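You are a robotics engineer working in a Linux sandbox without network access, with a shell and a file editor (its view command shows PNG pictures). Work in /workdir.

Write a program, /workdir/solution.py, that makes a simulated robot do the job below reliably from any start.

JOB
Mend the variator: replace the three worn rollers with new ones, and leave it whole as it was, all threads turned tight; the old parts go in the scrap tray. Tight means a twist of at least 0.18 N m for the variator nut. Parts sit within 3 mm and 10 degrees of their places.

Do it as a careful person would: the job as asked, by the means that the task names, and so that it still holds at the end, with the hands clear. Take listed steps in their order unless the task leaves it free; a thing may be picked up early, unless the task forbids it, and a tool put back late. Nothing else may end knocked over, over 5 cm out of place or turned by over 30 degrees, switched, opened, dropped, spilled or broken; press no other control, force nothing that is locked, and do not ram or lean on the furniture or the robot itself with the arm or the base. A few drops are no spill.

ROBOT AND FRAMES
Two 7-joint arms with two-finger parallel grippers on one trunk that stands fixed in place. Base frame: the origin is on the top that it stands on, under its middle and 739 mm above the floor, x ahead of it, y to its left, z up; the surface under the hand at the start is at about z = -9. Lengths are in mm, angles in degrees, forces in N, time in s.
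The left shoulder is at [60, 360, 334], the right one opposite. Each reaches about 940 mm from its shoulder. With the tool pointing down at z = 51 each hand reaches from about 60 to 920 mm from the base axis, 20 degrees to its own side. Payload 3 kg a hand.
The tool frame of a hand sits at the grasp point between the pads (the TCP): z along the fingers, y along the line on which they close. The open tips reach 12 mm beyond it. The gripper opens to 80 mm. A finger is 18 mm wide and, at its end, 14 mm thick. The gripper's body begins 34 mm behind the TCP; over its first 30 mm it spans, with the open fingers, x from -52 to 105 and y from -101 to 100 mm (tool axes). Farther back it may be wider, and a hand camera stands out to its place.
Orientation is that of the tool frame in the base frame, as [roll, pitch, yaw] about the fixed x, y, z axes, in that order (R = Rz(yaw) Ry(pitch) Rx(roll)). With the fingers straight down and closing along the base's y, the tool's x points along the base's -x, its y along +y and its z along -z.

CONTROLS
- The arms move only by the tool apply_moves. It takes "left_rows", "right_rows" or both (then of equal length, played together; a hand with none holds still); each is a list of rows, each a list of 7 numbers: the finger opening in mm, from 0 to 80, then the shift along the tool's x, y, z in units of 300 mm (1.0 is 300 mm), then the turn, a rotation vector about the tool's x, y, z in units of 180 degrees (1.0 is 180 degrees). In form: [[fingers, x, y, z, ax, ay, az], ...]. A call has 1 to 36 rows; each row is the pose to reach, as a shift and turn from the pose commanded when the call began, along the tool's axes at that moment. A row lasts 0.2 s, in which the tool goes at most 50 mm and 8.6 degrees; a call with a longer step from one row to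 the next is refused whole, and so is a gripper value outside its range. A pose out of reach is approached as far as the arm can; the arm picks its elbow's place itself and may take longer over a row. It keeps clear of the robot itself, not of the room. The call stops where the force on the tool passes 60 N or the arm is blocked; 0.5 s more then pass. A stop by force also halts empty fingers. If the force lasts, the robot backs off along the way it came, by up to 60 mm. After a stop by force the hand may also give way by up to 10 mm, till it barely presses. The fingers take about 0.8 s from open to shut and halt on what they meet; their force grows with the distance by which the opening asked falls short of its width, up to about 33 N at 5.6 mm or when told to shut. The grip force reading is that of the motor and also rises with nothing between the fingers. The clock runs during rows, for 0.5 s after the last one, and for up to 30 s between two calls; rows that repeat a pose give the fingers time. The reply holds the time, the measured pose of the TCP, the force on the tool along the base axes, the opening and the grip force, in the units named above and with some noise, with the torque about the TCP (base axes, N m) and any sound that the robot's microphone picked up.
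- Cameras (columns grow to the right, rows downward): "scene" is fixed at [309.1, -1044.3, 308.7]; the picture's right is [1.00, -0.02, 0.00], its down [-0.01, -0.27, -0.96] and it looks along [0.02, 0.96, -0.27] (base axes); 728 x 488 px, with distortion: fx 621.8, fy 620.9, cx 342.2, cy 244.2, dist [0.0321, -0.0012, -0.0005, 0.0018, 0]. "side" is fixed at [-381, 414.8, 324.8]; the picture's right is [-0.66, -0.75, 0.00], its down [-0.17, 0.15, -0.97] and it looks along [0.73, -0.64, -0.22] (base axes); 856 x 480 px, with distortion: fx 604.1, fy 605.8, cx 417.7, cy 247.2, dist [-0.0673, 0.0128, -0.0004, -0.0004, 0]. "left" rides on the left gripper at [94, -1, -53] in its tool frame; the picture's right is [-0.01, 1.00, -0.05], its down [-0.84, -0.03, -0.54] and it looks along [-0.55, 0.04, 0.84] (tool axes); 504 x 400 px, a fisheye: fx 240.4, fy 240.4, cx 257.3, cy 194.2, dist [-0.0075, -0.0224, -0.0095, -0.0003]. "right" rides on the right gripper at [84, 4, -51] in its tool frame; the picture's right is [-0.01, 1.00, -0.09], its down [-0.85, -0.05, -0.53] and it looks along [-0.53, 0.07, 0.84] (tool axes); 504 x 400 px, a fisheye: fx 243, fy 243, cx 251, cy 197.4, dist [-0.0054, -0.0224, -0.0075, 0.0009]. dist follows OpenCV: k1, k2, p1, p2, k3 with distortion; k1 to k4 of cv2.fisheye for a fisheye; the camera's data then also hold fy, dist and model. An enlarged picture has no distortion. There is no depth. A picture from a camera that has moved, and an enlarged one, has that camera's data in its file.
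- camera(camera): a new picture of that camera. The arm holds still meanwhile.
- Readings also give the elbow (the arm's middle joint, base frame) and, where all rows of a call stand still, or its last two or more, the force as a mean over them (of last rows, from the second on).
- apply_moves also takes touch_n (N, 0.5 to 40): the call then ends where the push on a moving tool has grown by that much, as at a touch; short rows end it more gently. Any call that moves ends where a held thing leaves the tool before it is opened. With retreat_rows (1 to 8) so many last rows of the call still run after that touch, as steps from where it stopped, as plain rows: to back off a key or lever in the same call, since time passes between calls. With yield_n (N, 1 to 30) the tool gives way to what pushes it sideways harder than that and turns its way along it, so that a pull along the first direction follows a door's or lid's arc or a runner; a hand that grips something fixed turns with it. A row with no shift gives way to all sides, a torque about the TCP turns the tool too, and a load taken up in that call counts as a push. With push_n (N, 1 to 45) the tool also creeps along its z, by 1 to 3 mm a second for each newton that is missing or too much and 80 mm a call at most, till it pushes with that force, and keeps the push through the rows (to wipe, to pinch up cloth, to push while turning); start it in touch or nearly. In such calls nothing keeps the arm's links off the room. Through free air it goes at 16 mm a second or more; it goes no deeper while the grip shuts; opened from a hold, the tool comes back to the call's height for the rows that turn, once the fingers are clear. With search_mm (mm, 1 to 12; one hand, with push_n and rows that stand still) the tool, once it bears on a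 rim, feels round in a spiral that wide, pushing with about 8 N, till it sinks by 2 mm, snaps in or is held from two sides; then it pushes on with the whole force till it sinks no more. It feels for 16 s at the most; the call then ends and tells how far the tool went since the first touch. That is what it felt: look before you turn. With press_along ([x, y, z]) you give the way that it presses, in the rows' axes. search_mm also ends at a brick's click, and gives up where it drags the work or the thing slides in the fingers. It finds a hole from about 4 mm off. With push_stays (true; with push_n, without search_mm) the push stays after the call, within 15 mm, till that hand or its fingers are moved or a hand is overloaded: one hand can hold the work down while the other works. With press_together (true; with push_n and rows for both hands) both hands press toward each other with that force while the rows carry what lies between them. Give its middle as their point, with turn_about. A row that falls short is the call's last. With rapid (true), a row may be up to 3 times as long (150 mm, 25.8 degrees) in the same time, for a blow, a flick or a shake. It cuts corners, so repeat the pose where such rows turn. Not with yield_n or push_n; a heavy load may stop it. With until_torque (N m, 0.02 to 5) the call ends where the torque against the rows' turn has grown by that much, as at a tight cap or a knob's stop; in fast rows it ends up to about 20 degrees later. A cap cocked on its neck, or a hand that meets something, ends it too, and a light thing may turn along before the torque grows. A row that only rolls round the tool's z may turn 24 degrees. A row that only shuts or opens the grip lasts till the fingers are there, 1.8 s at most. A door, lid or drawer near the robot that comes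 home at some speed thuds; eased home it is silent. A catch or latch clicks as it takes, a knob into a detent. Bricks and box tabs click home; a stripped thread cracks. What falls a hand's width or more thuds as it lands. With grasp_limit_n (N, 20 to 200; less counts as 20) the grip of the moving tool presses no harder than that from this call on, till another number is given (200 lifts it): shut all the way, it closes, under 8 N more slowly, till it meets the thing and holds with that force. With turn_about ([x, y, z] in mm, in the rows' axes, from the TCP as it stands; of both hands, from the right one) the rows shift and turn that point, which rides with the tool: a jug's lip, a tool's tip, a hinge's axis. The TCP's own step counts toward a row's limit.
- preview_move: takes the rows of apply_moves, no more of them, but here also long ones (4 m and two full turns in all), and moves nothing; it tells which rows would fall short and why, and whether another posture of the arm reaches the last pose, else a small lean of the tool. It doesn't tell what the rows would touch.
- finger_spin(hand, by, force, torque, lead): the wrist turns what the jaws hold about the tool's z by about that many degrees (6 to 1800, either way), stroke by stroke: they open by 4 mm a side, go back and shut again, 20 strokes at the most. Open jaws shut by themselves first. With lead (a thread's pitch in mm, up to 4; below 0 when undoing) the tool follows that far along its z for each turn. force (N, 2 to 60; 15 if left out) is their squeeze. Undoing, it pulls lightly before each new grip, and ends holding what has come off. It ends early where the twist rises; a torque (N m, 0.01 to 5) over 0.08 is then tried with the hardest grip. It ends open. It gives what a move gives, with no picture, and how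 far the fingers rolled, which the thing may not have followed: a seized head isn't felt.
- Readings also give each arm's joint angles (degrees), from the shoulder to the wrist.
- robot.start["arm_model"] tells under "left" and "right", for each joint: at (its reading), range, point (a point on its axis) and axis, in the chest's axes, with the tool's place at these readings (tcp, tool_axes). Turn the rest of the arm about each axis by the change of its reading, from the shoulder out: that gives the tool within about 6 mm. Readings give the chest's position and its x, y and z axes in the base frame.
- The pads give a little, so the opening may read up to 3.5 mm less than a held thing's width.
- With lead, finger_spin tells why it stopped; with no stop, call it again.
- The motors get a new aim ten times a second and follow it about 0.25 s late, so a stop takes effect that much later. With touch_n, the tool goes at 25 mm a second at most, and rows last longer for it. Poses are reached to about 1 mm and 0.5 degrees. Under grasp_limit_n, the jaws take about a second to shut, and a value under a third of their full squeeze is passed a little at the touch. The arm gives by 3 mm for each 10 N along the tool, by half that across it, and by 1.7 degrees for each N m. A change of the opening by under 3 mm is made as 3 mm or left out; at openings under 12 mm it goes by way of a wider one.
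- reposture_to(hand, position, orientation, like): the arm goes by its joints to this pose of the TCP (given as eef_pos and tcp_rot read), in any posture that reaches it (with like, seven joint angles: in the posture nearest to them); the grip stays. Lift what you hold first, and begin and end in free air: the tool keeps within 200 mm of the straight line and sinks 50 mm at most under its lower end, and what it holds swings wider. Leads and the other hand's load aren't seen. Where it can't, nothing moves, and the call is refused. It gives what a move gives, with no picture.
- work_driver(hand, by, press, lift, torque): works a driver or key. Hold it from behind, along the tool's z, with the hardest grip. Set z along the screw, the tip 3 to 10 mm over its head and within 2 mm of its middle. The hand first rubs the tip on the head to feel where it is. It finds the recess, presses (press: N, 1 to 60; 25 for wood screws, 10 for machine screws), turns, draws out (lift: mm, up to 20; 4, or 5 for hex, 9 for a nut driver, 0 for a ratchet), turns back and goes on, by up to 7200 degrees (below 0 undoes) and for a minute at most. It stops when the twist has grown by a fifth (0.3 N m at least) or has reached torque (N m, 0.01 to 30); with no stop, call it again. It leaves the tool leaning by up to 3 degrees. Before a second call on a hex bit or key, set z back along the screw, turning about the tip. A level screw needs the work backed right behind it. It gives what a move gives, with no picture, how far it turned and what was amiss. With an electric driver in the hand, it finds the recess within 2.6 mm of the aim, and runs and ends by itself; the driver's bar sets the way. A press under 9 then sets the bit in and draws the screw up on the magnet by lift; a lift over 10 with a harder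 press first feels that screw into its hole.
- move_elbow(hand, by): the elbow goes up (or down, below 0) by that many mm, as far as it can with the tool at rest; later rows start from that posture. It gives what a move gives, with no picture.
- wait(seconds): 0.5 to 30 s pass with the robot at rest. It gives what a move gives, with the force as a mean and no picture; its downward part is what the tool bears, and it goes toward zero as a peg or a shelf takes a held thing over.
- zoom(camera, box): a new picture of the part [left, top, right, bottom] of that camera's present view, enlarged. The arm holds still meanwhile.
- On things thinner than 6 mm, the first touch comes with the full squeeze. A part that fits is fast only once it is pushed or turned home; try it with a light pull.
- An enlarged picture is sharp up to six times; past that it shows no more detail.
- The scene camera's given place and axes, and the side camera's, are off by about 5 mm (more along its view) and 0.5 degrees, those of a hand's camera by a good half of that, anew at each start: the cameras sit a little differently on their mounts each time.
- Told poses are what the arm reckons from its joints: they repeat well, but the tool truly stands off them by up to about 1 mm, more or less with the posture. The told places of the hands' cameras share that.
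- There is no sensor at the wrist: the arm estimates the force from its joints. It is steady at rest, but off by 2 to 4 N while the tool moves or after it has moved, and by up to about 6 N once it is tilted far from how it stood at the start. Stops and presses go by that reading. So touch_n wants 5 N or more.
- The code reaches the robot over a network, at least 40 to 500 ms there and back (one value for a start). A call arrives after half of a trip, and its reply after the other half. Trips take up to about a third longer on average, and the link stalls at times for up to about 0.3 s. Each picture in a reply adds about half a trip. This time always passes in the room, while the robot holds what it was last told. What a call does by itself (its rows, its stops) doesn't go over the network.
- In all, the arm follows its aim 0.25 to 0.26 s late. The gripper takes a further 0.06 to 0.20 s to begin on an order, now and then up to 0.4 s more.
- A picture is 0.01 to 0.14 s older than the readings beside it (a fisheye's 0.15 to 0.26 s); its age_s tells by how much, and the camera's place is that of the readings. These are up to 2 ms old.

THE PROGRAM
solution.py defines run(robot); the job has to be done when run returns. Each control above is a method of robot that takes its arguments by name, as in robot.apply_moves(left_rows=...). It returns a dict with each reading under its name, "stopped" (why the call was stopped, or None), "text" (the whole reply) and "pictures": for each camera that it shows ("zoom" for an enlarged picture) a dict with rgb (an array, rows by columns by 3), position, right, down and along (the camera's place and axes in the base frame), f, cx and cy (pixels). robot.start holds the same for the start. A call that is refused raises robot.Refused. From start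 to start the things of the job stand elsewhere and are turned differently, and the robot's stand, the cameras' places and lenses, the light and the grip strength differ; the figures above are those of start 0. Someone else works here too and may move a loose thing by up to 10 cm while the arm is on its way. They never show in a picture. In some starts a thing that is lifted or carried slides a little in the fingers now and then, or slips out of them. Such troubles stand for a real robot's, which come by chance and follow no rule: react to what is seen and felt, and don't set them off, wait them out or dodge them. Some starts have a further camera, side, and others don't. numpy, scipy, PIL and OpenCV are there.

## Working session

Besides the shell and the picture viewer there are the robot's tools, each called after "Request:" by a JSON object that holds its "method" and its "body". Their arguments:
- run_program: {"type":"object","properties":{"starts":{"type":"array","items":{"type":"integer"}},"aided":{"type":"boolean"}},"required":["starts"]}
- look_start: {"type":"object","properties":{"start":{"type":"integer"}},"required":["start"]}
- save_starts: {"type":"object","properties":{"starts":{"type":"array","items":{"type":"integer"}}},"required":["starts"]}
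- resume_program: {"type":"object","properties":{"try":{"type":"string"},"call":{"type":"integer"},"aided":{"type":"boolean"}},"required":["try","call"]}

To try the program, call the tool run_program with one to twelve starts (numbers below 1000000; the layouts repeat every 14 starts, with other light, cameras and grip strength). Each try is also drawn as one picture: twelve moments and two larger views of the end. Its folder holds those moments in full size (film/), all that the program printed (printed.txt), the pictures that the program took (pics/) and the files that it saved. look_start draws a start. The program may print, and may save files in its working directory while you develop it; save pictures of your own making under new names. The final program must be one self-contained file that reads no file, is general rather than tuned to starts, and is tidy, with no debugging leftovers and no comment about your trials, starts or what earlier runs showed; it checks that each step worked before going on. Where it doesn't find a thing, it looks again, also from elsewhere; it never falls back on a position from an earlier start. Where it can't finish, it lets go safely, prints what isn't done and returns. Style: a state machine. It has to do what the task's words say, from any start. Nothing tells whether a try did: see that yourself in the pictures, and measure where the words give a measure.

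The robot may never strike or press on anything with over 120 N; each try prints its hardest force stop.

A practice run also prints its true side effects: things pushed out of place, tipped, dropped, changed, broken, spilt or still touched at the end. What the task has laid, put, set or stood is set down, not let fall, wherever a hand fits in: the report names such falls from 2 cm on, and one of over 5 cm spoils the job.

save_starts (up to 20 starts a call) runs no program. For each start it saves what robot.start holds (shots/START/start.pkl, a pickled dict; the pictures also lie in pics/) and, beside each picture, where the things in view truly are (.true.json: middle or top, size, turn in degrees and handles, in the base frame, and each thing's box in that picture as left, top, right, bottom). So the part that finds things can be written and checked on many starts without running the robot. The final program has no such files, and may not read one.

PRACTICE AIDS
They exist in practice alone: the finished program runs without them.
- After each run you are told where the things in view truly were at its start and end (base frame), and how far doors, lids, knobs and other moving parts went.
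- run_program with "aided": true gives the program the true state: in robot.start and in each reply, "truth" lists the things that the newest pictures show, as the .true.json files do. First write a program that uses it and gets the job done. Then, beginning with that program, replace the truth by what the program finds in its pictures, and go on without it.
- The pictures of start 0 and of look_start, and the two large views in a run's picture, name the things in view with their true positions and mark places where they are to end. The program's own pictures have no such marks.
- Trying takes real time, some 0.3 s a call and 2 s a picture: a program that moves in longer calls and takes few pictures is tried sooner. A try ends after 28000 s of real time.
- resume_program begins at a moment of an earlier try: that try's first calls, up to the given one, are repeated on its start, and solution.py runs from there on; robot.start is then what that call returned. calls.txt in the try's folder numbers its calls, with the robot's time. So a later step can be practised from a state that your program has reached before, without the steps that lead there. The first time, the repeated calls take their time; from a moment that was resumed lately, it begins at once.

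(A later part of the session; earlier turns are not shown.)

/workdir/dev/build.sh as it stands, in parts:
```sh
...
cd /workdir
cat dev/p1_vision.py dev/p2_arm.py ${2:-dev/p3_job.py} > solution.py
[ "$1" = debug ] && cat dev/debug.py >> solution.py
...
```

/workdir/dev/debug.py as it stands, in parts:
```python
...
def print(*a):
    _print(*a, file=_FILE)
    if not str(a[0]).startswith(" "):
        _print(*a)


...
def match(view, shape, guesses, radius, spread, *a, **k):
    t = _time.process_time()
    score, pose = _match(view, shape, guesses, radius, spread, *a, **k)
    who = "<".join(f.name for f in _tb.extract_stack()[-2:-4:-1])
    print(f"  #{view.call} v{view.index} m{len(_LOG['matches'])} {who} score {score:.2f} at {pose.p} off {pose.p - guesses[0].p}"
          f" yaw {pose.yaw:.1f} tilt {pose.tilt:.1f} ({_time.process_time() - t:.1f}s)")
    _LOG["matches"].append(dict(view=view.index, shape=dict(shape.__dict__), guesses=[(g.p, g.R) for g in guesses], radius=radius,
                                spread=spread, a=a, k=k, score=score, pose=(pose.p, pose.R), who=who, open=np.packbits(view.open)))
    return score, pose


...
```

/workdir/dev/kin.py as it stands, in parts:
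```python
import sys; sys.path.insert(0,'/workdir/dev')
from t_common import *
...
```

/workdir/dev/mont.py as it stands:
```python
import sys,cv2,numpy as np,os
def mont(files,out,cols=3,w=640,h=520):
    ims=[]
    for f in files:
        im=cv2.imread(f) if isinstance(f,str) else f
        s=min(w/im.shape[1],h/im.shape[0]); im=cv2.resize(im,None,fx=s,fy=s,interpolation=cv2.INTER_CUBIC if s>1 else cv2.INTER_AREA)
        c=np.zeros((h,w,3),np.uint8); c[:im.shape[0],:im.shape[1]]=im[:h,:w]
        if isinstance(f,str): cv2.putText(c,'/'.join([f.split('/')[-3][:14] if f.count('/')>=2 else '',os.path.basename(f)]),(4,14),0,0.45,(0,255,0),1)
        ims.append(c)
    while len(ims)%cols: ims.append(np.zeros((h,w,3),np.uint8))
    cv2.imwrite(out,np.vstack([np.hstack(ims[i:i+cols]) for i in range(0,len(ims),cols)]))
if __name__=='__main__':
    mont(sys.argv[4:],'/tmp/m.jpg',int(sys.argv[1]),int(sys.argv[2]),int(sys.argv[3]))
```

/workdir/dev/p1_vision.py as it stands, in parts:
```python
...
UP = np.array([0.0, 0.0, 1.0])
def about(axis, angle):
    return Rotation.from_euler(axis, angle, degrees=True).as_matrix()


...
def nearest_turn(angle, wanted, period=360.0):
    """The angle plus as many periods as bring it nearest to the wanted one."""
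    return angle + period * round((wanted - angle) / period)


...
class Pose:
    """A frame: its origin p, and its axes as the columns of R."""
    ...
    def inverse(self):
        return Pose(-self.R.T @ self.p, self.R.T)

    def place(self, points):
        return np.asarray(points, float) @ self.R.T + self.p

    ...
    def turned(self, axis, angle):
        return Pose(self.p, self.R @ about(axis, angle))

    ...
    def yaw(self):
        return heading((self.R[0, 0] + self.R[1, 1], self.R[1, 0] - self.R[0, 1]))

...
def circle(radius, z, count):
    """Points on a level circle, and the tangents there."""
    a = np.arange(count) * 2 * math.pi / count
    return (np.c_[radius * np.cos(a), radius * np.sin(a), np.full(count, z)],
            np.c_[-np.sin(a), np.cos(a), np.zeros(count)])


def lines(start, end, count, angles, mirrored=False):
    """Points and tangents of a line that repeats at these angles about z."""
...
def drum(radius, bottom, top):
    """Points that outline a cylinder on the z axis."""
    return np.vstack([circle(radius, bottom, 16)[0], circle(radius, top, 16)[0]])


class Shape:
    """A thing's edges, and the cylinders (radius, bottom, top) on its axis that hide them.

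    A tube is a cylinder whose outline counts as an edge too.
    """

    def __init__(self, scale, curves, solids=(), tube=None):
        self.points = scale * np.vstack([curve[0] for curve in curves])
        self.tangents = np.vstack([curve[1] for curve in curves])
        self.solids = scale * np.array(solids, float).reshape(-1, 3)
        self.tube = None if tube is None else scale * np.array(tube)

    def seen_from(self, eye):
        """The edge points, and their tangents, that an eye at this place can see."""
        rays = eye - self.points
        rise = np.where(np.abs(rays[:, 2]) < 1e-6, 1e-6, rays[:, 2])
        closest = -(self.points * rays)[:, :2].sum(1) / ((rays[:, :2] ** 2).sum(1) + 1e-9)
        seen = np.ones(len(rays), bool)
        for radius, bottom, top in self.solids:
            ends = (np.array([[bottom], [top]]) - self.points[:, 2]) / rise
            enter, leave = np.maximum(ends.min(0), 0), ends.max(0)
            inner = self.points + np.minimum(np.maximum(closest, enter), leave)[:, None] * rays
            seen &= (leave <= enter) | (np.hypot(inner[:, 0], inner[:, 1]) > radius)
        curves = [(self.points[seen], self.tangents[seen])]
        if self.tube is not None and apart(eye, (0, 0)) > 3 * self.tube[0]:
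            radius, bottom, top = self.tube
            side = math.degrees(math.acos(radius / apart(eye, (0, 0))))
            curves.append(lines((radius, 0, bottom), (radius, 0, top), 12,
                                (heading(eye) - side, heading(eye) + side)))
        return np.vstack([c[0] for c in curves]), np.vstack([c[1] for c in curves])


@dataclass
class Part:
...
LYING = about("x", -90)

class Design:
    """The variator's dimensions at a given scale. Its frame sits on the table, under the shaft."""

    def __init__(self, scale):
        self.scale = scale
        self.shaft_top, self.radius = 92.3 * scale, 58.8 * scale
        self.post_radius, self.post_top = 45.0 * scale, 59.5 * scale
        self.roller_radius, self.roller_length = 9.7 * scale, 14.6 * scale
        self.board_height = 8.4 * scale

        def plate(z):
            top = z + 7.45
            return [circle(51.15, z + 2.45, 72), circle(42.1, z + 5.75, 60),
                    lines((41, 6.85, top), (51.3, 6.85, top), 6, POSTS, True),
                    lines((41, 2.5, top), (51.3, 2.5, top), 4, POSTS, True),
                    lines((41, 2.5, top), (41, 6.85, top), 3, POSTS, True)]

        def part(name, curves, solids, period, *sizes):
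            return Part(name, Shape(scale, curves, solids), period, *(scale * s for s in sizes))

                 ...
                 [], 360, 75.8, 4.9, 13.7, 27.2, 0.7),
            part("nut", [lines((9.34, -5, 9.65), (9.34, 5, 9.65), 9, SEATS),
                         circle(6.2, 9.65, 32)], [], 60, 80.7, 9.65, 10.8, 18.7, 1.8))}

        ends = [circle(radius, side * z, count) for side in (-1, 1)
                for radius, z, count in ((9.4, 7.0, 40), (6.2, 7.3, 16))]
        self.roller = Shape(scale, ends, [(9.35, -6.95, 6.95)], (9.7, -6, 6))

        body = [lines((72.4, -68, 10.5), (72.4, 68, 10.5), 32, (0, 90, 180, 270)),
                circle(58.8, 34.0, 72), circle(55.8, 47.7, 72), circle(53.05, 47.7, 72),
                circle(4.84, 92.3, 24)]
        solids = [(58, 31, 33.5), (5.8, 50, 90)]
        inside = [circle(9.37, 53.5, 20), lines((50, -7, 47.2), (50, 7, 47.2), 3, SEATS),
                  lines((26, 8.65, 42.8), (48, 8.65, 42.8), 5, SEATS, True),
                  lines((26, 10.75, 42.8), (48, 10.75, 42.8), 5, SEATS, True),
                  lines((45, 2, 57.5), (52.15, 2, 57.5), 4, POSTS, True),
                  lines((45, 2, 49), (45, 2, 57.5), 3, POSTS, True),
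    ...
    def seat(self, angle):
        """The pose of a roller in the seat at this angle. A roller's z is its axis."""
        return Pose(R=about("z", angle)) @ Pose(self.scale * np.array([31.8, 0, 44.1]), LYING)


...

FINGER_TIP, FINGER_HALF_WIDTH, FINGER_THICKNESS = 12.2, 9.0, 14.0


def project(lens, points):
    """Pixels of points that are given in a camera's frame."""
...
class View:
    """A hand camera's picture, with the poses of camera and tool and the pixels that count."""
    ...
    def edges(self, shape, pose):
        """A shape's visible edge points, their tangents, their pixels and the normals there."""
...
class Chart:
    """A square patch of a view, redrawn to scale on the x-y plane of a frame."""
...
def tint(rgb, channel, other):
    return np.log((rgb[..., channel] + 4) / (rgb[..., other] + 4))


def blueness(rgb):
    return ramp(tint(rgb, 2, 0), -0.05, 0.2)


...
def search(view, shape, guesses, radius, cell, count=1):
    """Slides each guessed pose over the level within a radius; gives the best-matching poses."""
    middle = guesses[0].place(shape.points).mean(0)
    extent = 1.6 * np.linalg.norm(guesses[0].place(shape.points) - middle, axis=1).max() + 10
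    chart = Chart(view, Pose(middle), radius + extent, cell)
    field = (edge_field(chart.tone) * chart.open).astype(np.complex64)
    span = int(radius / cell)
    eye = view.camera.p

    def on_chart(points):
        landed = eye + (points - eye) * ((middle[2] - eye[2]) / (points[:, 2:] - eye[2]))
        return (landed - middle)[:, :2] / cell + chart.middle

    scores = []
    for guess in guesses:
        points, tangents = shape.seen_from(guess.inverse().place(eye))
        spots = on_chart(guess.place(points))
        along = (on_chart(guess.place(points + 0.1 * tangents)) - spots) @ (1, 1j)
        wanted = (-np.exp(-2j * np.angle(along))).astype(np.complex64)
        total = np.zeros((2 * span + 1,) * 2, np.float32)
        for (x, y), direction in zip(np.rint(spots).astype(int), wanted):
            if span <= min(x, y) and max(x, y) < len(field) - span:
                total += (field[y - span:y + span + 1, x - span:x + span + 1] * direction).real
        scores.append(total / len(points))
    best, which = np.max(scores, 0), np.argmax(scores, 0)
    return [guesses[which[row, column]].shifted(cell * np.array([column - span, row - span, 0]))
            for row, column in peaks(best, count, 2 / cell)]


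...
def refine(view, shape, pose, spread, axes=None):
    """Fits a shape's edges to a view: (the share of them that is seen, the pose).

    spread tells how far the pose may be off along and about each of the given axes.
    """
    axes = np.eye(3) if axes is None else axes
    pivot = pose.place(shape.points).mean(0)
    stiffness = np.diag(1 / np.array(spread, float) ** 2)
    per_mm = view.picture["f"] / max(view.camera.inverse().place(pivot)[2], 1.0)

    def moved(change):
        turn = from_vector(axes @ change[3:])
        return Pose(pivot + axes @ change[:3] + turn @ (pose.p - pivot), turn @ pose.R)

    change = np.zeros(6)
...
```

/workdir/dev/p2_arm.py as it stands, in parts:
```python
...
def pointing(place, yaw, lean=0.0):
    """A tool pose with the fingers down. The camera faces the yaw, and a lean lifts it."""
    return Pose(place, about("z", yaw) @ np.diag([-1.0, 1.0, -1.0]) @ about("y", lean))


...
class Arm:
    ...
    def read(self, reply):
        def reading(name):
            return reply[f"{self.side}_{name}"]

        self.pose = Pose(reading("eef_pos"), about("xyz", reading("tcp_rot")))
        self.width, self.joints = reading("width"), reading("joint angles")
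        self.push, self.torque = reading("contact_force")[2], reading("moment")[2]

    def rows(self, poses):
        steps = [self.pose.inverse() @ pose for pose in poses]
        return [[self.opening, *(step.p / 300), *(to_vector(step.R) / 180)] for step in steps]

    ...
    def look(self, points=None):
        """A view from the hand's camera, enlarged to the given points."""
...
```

View /tmp/m.jpg

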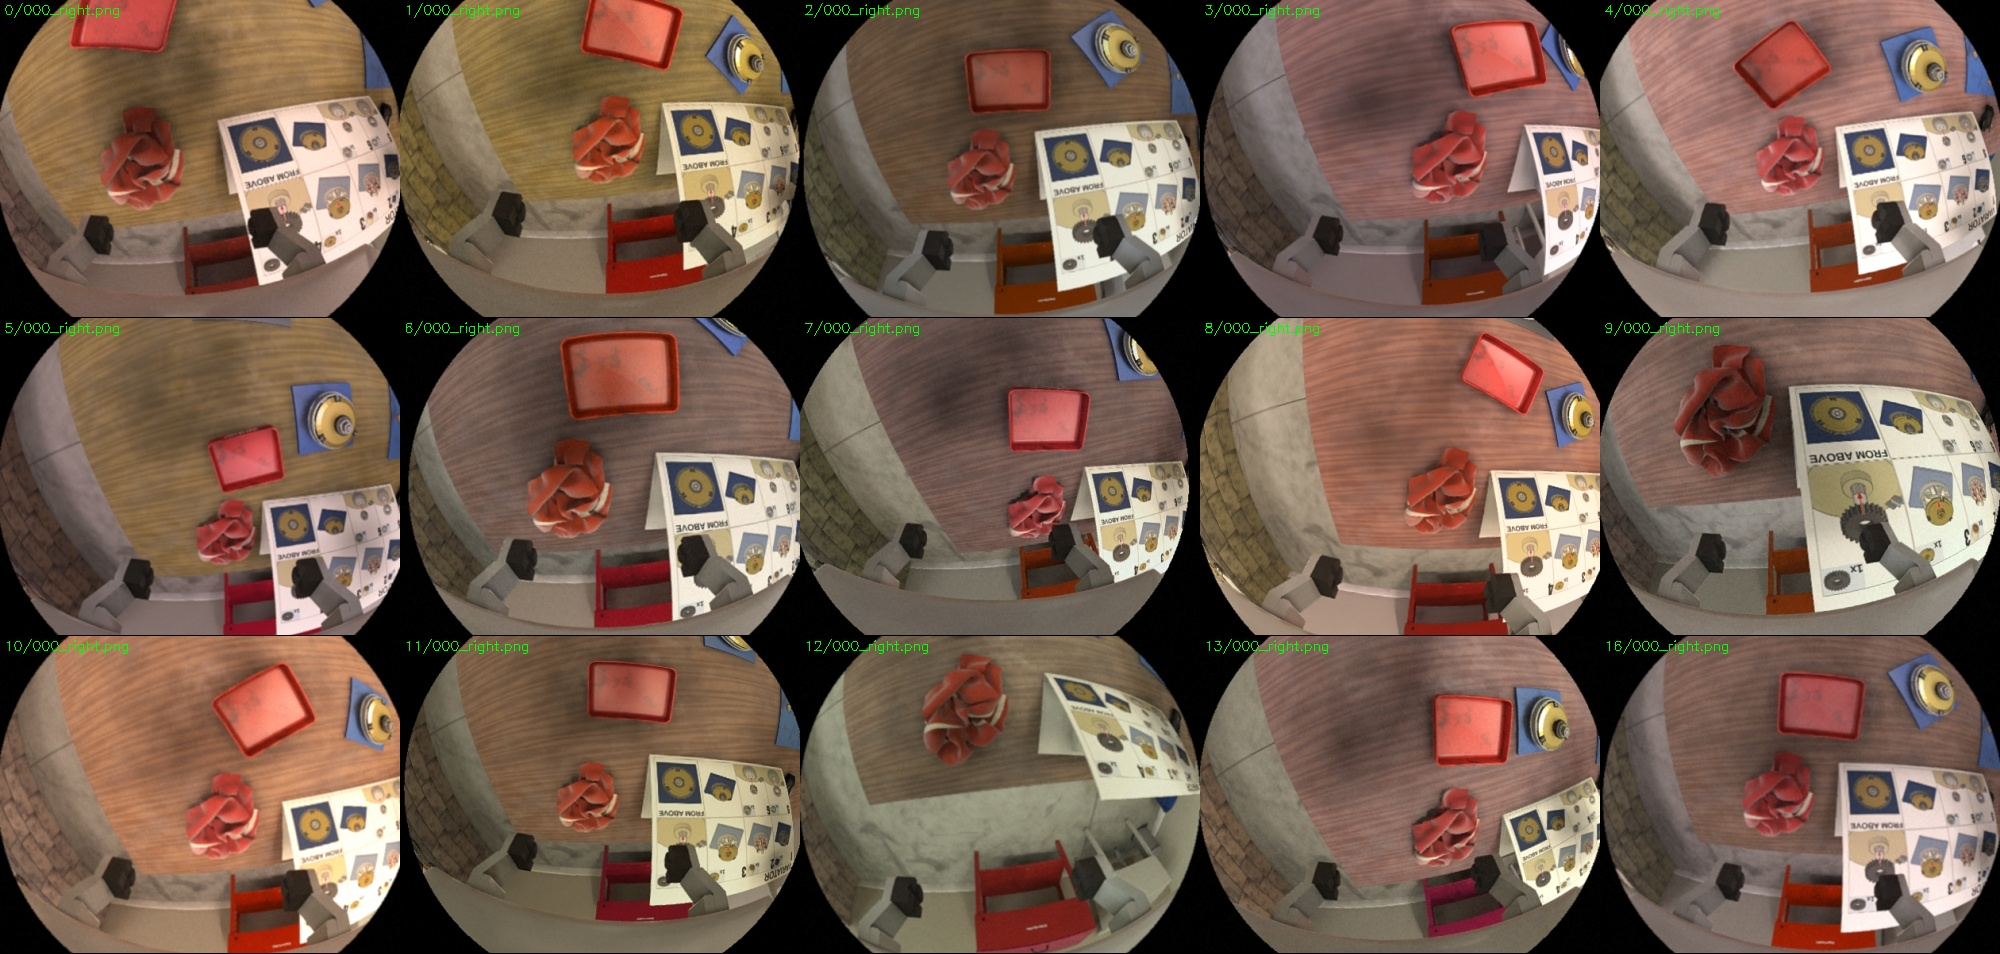

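```bash
cd /workdir
python3 - <<'EOF'
p='dev/p1_vision.py'; s=open(p).read()
s=s.replace('''    A tube is a cylinder whose outline counts as an edge too.
    """

    def __init__(self, scale, curves, solids=(), tube=None):
        self.points = scale * np.vstack([curve[0] for curve in curves])
        self.tangents = np.vstack([curve[1] for curve in curves])
        self.solids = scale * np.array(solids, float).reshape(-1, 3)
        self.tube = None if tube is None else scale * np.array(tube)

    def seen_from(self, eye):
        """The edge points, and their tangents, that an eye at this place can see."""
        rays = eye - self.points
''','''    A tube is a cylinder whose outline counts as an edge too. All of them are given in the
    frame lie, if there is one.
    """

    def __init__(self, scale, curves, solids=(), tube=None, lie=None):
        self.points = scale * np.vstack([curve[0] for curve in curves])
        self.tangents = np.vstack([curve[1] for curve in curves])
        self.solids = scale * np.array(solids, float).reshape(-1, 3)
        self.tube = None if tube is None else scale * np.array(tube)
        self.lie = lie or Pose()
        self.middle = self.lie.place(self.points.mean(0))
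        self.extent = np.linalg.norm(self.points - self.points.mean(0), axis=1).max()

    def seen_from(self, eye):
        """The edge points, and their tangents, that an eye at this place can see."""
        eye = self.lie.inverse().place(eye)
        rays = eye - self.points
''')
s=s.replace('''        return np.vstack([c[0] for c in curves]), np.vstack([c[1] for c in curves])
''','''        points, tangents = map(np.vstack, zip(*curves))
        return self.lie.place(points), tangents @ self.lie.R.T
''')
a=s.index('@dataclass'); b=s.index('class Design')
s=s[:a]+'''@dataclass(eq=False)
class Part:
    """A loose part. Its frame sits in the middle of its underside."""
    name: str
    shape: Shape
    period: float   # the turn after which it looks the same
    grip: float     # the hand's yaw against the part's, in an upright grip
    seat: float     # height of its underside over the variator's foot
    height: float
    radius: float
    width: float    # across the faces that are gripped
    tips: float     # height of the finger tips over its underside in that grip

    def turns(self, pose):
        """The pose, turned in small steps to all the ways that the part can look."""
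        count = math.ceil(self.period * self.radius / 70)
        return [pose.turned("z", self.period * (k - count // 2) / count) for k in range(count)]

    def outline(self, pose, margin=0.0):
        return pose.place(drum(self.radius + margin, 0, self.height))

    def grasp(self, pose, yaw):
        """The tool's pose in an upright grip, at about this yaw."""
        return pointing(pose.p + UP * (self.tips + FINGER_TIP),
                        nearest_turn(pose.yaw + self.grip, yaw, self.period))


FINGER_TIP = 12.2
STACK = ("plate", "gear", "washer", "nut")
SEATS = (0, 60, 120, 180, 240, 300)
POSTS = (30, 150, 270)


'''+s[b:]
s=s.replace('FINGER_TIP, FINGER_HALF_WIDTH, FINGER_THICKNESS = 12.2, 9.0, 14.0\n\n\n','')
s=s.replace('''        self.shaft_top, self.radius = 92.3 * scale, 58.8 * scale
        self.post_radius, self.post_top = 45.0 * scale, 59.5 * scale
        self.roller_radius, self.roller_length = 9.7 * scale, 14.6 * scale
        self.board_height = 8.4 * scale
''','''        self.shaft_top, self.pitch, self.roller_length = 92.3 * scale, 1.8 * scale, 14.6 * scale
        self.foot = scale * np.array([145, 145, 11.0])
        self.board = scale * np.array([213, 222, 8.4])
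        self.bulk = scale * np.vstack([drum(59, 34, 48), drum(52, 50, 60), drum(6, 70, 92)])
''')
a=s.index('        def part(name'); b=s.index('        body = [')
s=s[:a]+'''        def part(name, shape, period, grip, *sizes):
            return Part(name, shape, period, grip, *(scale * size for size in sizes))

        teeth = range(0, 360, 15)
        hub = [circle(13.6, 16.0, 30), circle(6.9, 16.1, 20)]
        gear = [lines((19.3, 0.75, 8.6), (16.4, 1.6, 8.6), 2, teeth, True),
                lines((19.3, -0.5, 8.6), (19.3, 0.5, 8.6), 1, teeth), circle(6.9, 8.5, 36)]
        washer = [circle(13.6, 4.8, 56), circle(6.9, 4.8, 32)]
        nut = [lines((9.34, -5, 9.65), (9.34, 5, 9.65), 9, SEATS), circle(6.2, 9.65, 32)]
        self.parts = {p.name: p for p in (
            part("plate", Shape(scale, plate(0) + hub, [(13.1, 6, 15.7)]),
                 120, 30, 51.0, 16.2, 51.5, 27.3, 7.5),
            part("gear", Shape(scale, gear), 15, 7.5, 67.2, 8.6, 19.3, 38.6, 1.2),
            part("washer", Shape(scale, washer), 1, 0, 75.8, 4.9, 13.7, 27.2, 0.7),
            part("nut", Shape(scale, nut), 60, 30, 80.7, 9.65, 10.8, 18.7, 2.2))}

        ends = [circle(radius, side * z, count) for side in (-1, 1)
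                for radius, z, count in ((9.4, 7.0, 40), (6.2, 7.3, 16))]
        lying, standing = (Shape(scale, ends, [(9.35, -6.95, 6.95)], (9.7, -6, 6), lie) for lie in
                           (Pose(UP * 9.7 * scale, about("x", -90)), Pose(UP * 7.3 * scale)))
        self.roller = part("roller", lying, 180, 90, 34.4, 19.4, 12.2, 19.4, 4.5)
        self.standing_roller = part("roller", standing, 1, 0, 34.4, 14.6, 9.7, 19.4, 4.5)

'''+s[b:]
s=s.replace('''        """The pose of a roller in the seat at this angle. A roller's z is its axis."""
        return Pose(R=about("z", angle)) @ Pose(self.scale * np.array([31.8, 0, 44.1]), LYING)''','''        """The pose of a roller in the seat at this angle. A lying roller's y is its axis."""
        return Pose(R=about("z", angle)) @ Pose((31.8 * self.scale, 0, self.roller.seat))''')
s=s.replace('''    middle = guesses[0].place(shape.points).mean(0)
    extent = 1.6 * np.linalg.norm(guesses[0].place(shape.points) - middle, axis=1).max() + 10
    chart = Chart(view, Pose(middle), radius + extent, cell)''','''    middle = guesses[0].place(shape.middle)
    chart = Chart(view, Pose(middle), radius + 1.6 * shape.extent + 10, cell)''')
s=s.replace("pivot = pose.place(shape.points).mean(0)","pivot = pose.place(shape.middle)")
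open(p,'w').write(s)
EOF
cat > dev/t_common.py <<'EOF'
import sys,pickle,time,glob,os
sys.path.insert(0,'/workdir/dev')
for _f in ('p1_vision','p2_arm','p3_job'):
    if os.path.exists(f'/workdir/dev/{_f}.py'): exec(compile(open(f'/workdir/dev/{_f}.py').read(),f'/workdir/dev/{_f}.py','exec'))
from mont import mont
np.set_printoptions(precision=2,suppress=True,linewidth=160)
class Try:
    """the views and matches of a debug run"""
    def __init__(s,folder):
        s.dir=folder if os.path.isdir(folder) else '/workdir/runs/'+folder
        s.name=os.path.basename(s.dir.rstrip('/'))
        d=pickle.load(open(s.dir+'/percept.pkl','rb')); s.views,s.matches=d['views'],d['matches']
        s.files=sorted([f for f in glob.glob(s.dir+'/pics/*.png') if not os.path.basename(f).startswith('000_')],key=lambda f:int(os.path.basename(f).split('_')[0]))
        s.files=s.files[len(s.files)-len(s.views):]
    def view(s,i):
        v=s.views[i]; pic=dict(v['picture'],rgb=cv2.imread(s.files[i])[...,::-1])
        return View(pic,Pose(*v['camera']),Pose(*v['tool']),v['width'])
    def match(s,j):
        m=s.matches[j]; v=s.view(m['view']); sh=Shape.__new__(Shape); sh.__dict__.update(m['shape']); sh.lie=Pose(*sh.lie)
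        v.open=np.unpackbits(m['open'])[:v.open.size].reshape(v.open.shape)
        return v,sh,Pose(*m['pose']),m
    def draw(s,j):
        v,sh,p,m=s.match(j); return overlay(v,[(sh,p)],text=f"{s.name} m{j} {m['who'][:18]} {m['score']:.2f}")
def overlay(view,items=(),z=2,text=''):
    im=np.clip(view.rgb[...,::-1],0,255).astype(np.uint8).copy()
    im[view.open==0]=(im[view.open==0]*0.8+np.array([0,0,35])).astype(np.uint8)
    im=cv2.resize(im,None,fx=z,fy=z,interpolation=cv2.INTER_CUBIC)
    for shape,pose in items:
        _,_,px,_=view.edges(shape,pose)
        for x,y in px: cv2.circle(im,(int(round((x+.5)*z-.5)),int(round((y+.5)*z-.5))),2,(0,255,0),-1)
    cv2.putText(im,text,(4,30),0,1.1,(0,255,255),2)
    return im
EOF
cat > dev/show.py <<'EOF'
"""show.py run m3 m4 v7 ... [run2 m1 ...] -> /tmp/m.jpg"""
import sys; sys.path.insert(0,'/workdir/dev')
from t_common import *
ims=[]
for a in sys.argv[1:]:
    if a[0]=='m': ims.append(T.draw(int(a[1:])))
    elif a[0]=='v': ims.append(overlay(T.view(int(a[1:])),text=f'{T.name} {a}'))
    else: T=Try(a)
n=len(ims); cols=min(n,3) if n<=6 else 4 if n<=12 else 6
w=520 if n<=6 else 420 if n<=12 else 300
mont(ims,'/tmp/m.jpg',cols,w,w)
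EOF
sed -i 's/shape=dict(shape.__dict__)/shape=dict(shape.__dict__, lie=(shape.lie.p, shape.lie.R))/' dev/debug.py
cat > /tmp/t4.py <<'EOF'
import sys; sys.path.insert(0,'/workdir/dev')
from t_common import *
ims=[]
for d in sorted(glob.glob('runs/011_*')):
    T=Try(d)
    for i in (0,2):
        v=T.view(i)
        ch=Chart(v,Pose((300,50 if i==0 else 130,0)),240 if i==0 else 200,2)
        rgb=cv2.GaussianBlur(ch.rgb,(0,0),0.8)
        a,b=tint(rgb,0,1),tint(rgb,2,0)
        wood=ch.open&(blueness(rgb)<0.1)
        ma,mb=np.median(a[wood]),np.median(b[wood]); lum=np.log(rgb.sum(2)+5); ml=np.median(lum[wood])
        if i==0: print(T.name,round(ma,2),round(mb,2),'blue',np.median(b[blueness(rgb)>0.9]).round(2))
        ims.append(ch.rgb[...,::-1].astype(np.uint8))
        ims.append(np.clip(np.dstack([128+(b-mb)*150,128+(lum-ml)*100,128+(a-ma)*400]),0,255).astype(np.uint8))
mont(ims,'/tmp/m.jpg',8,245,245)
EOF
python3 /tmp/t4.py
```

```text
011_start10 0.33 -0.59 blue 0.25
011_start11 0.31 -0.56 blue 0.36
011_start12 0.14 -0.36 blue 0.41
011_start2 0.19 -0.53 blue 0.36
011_start6 0.2 -0.33 blue 0.48
011_start7 0.23 -0.4 blue 0.32
```

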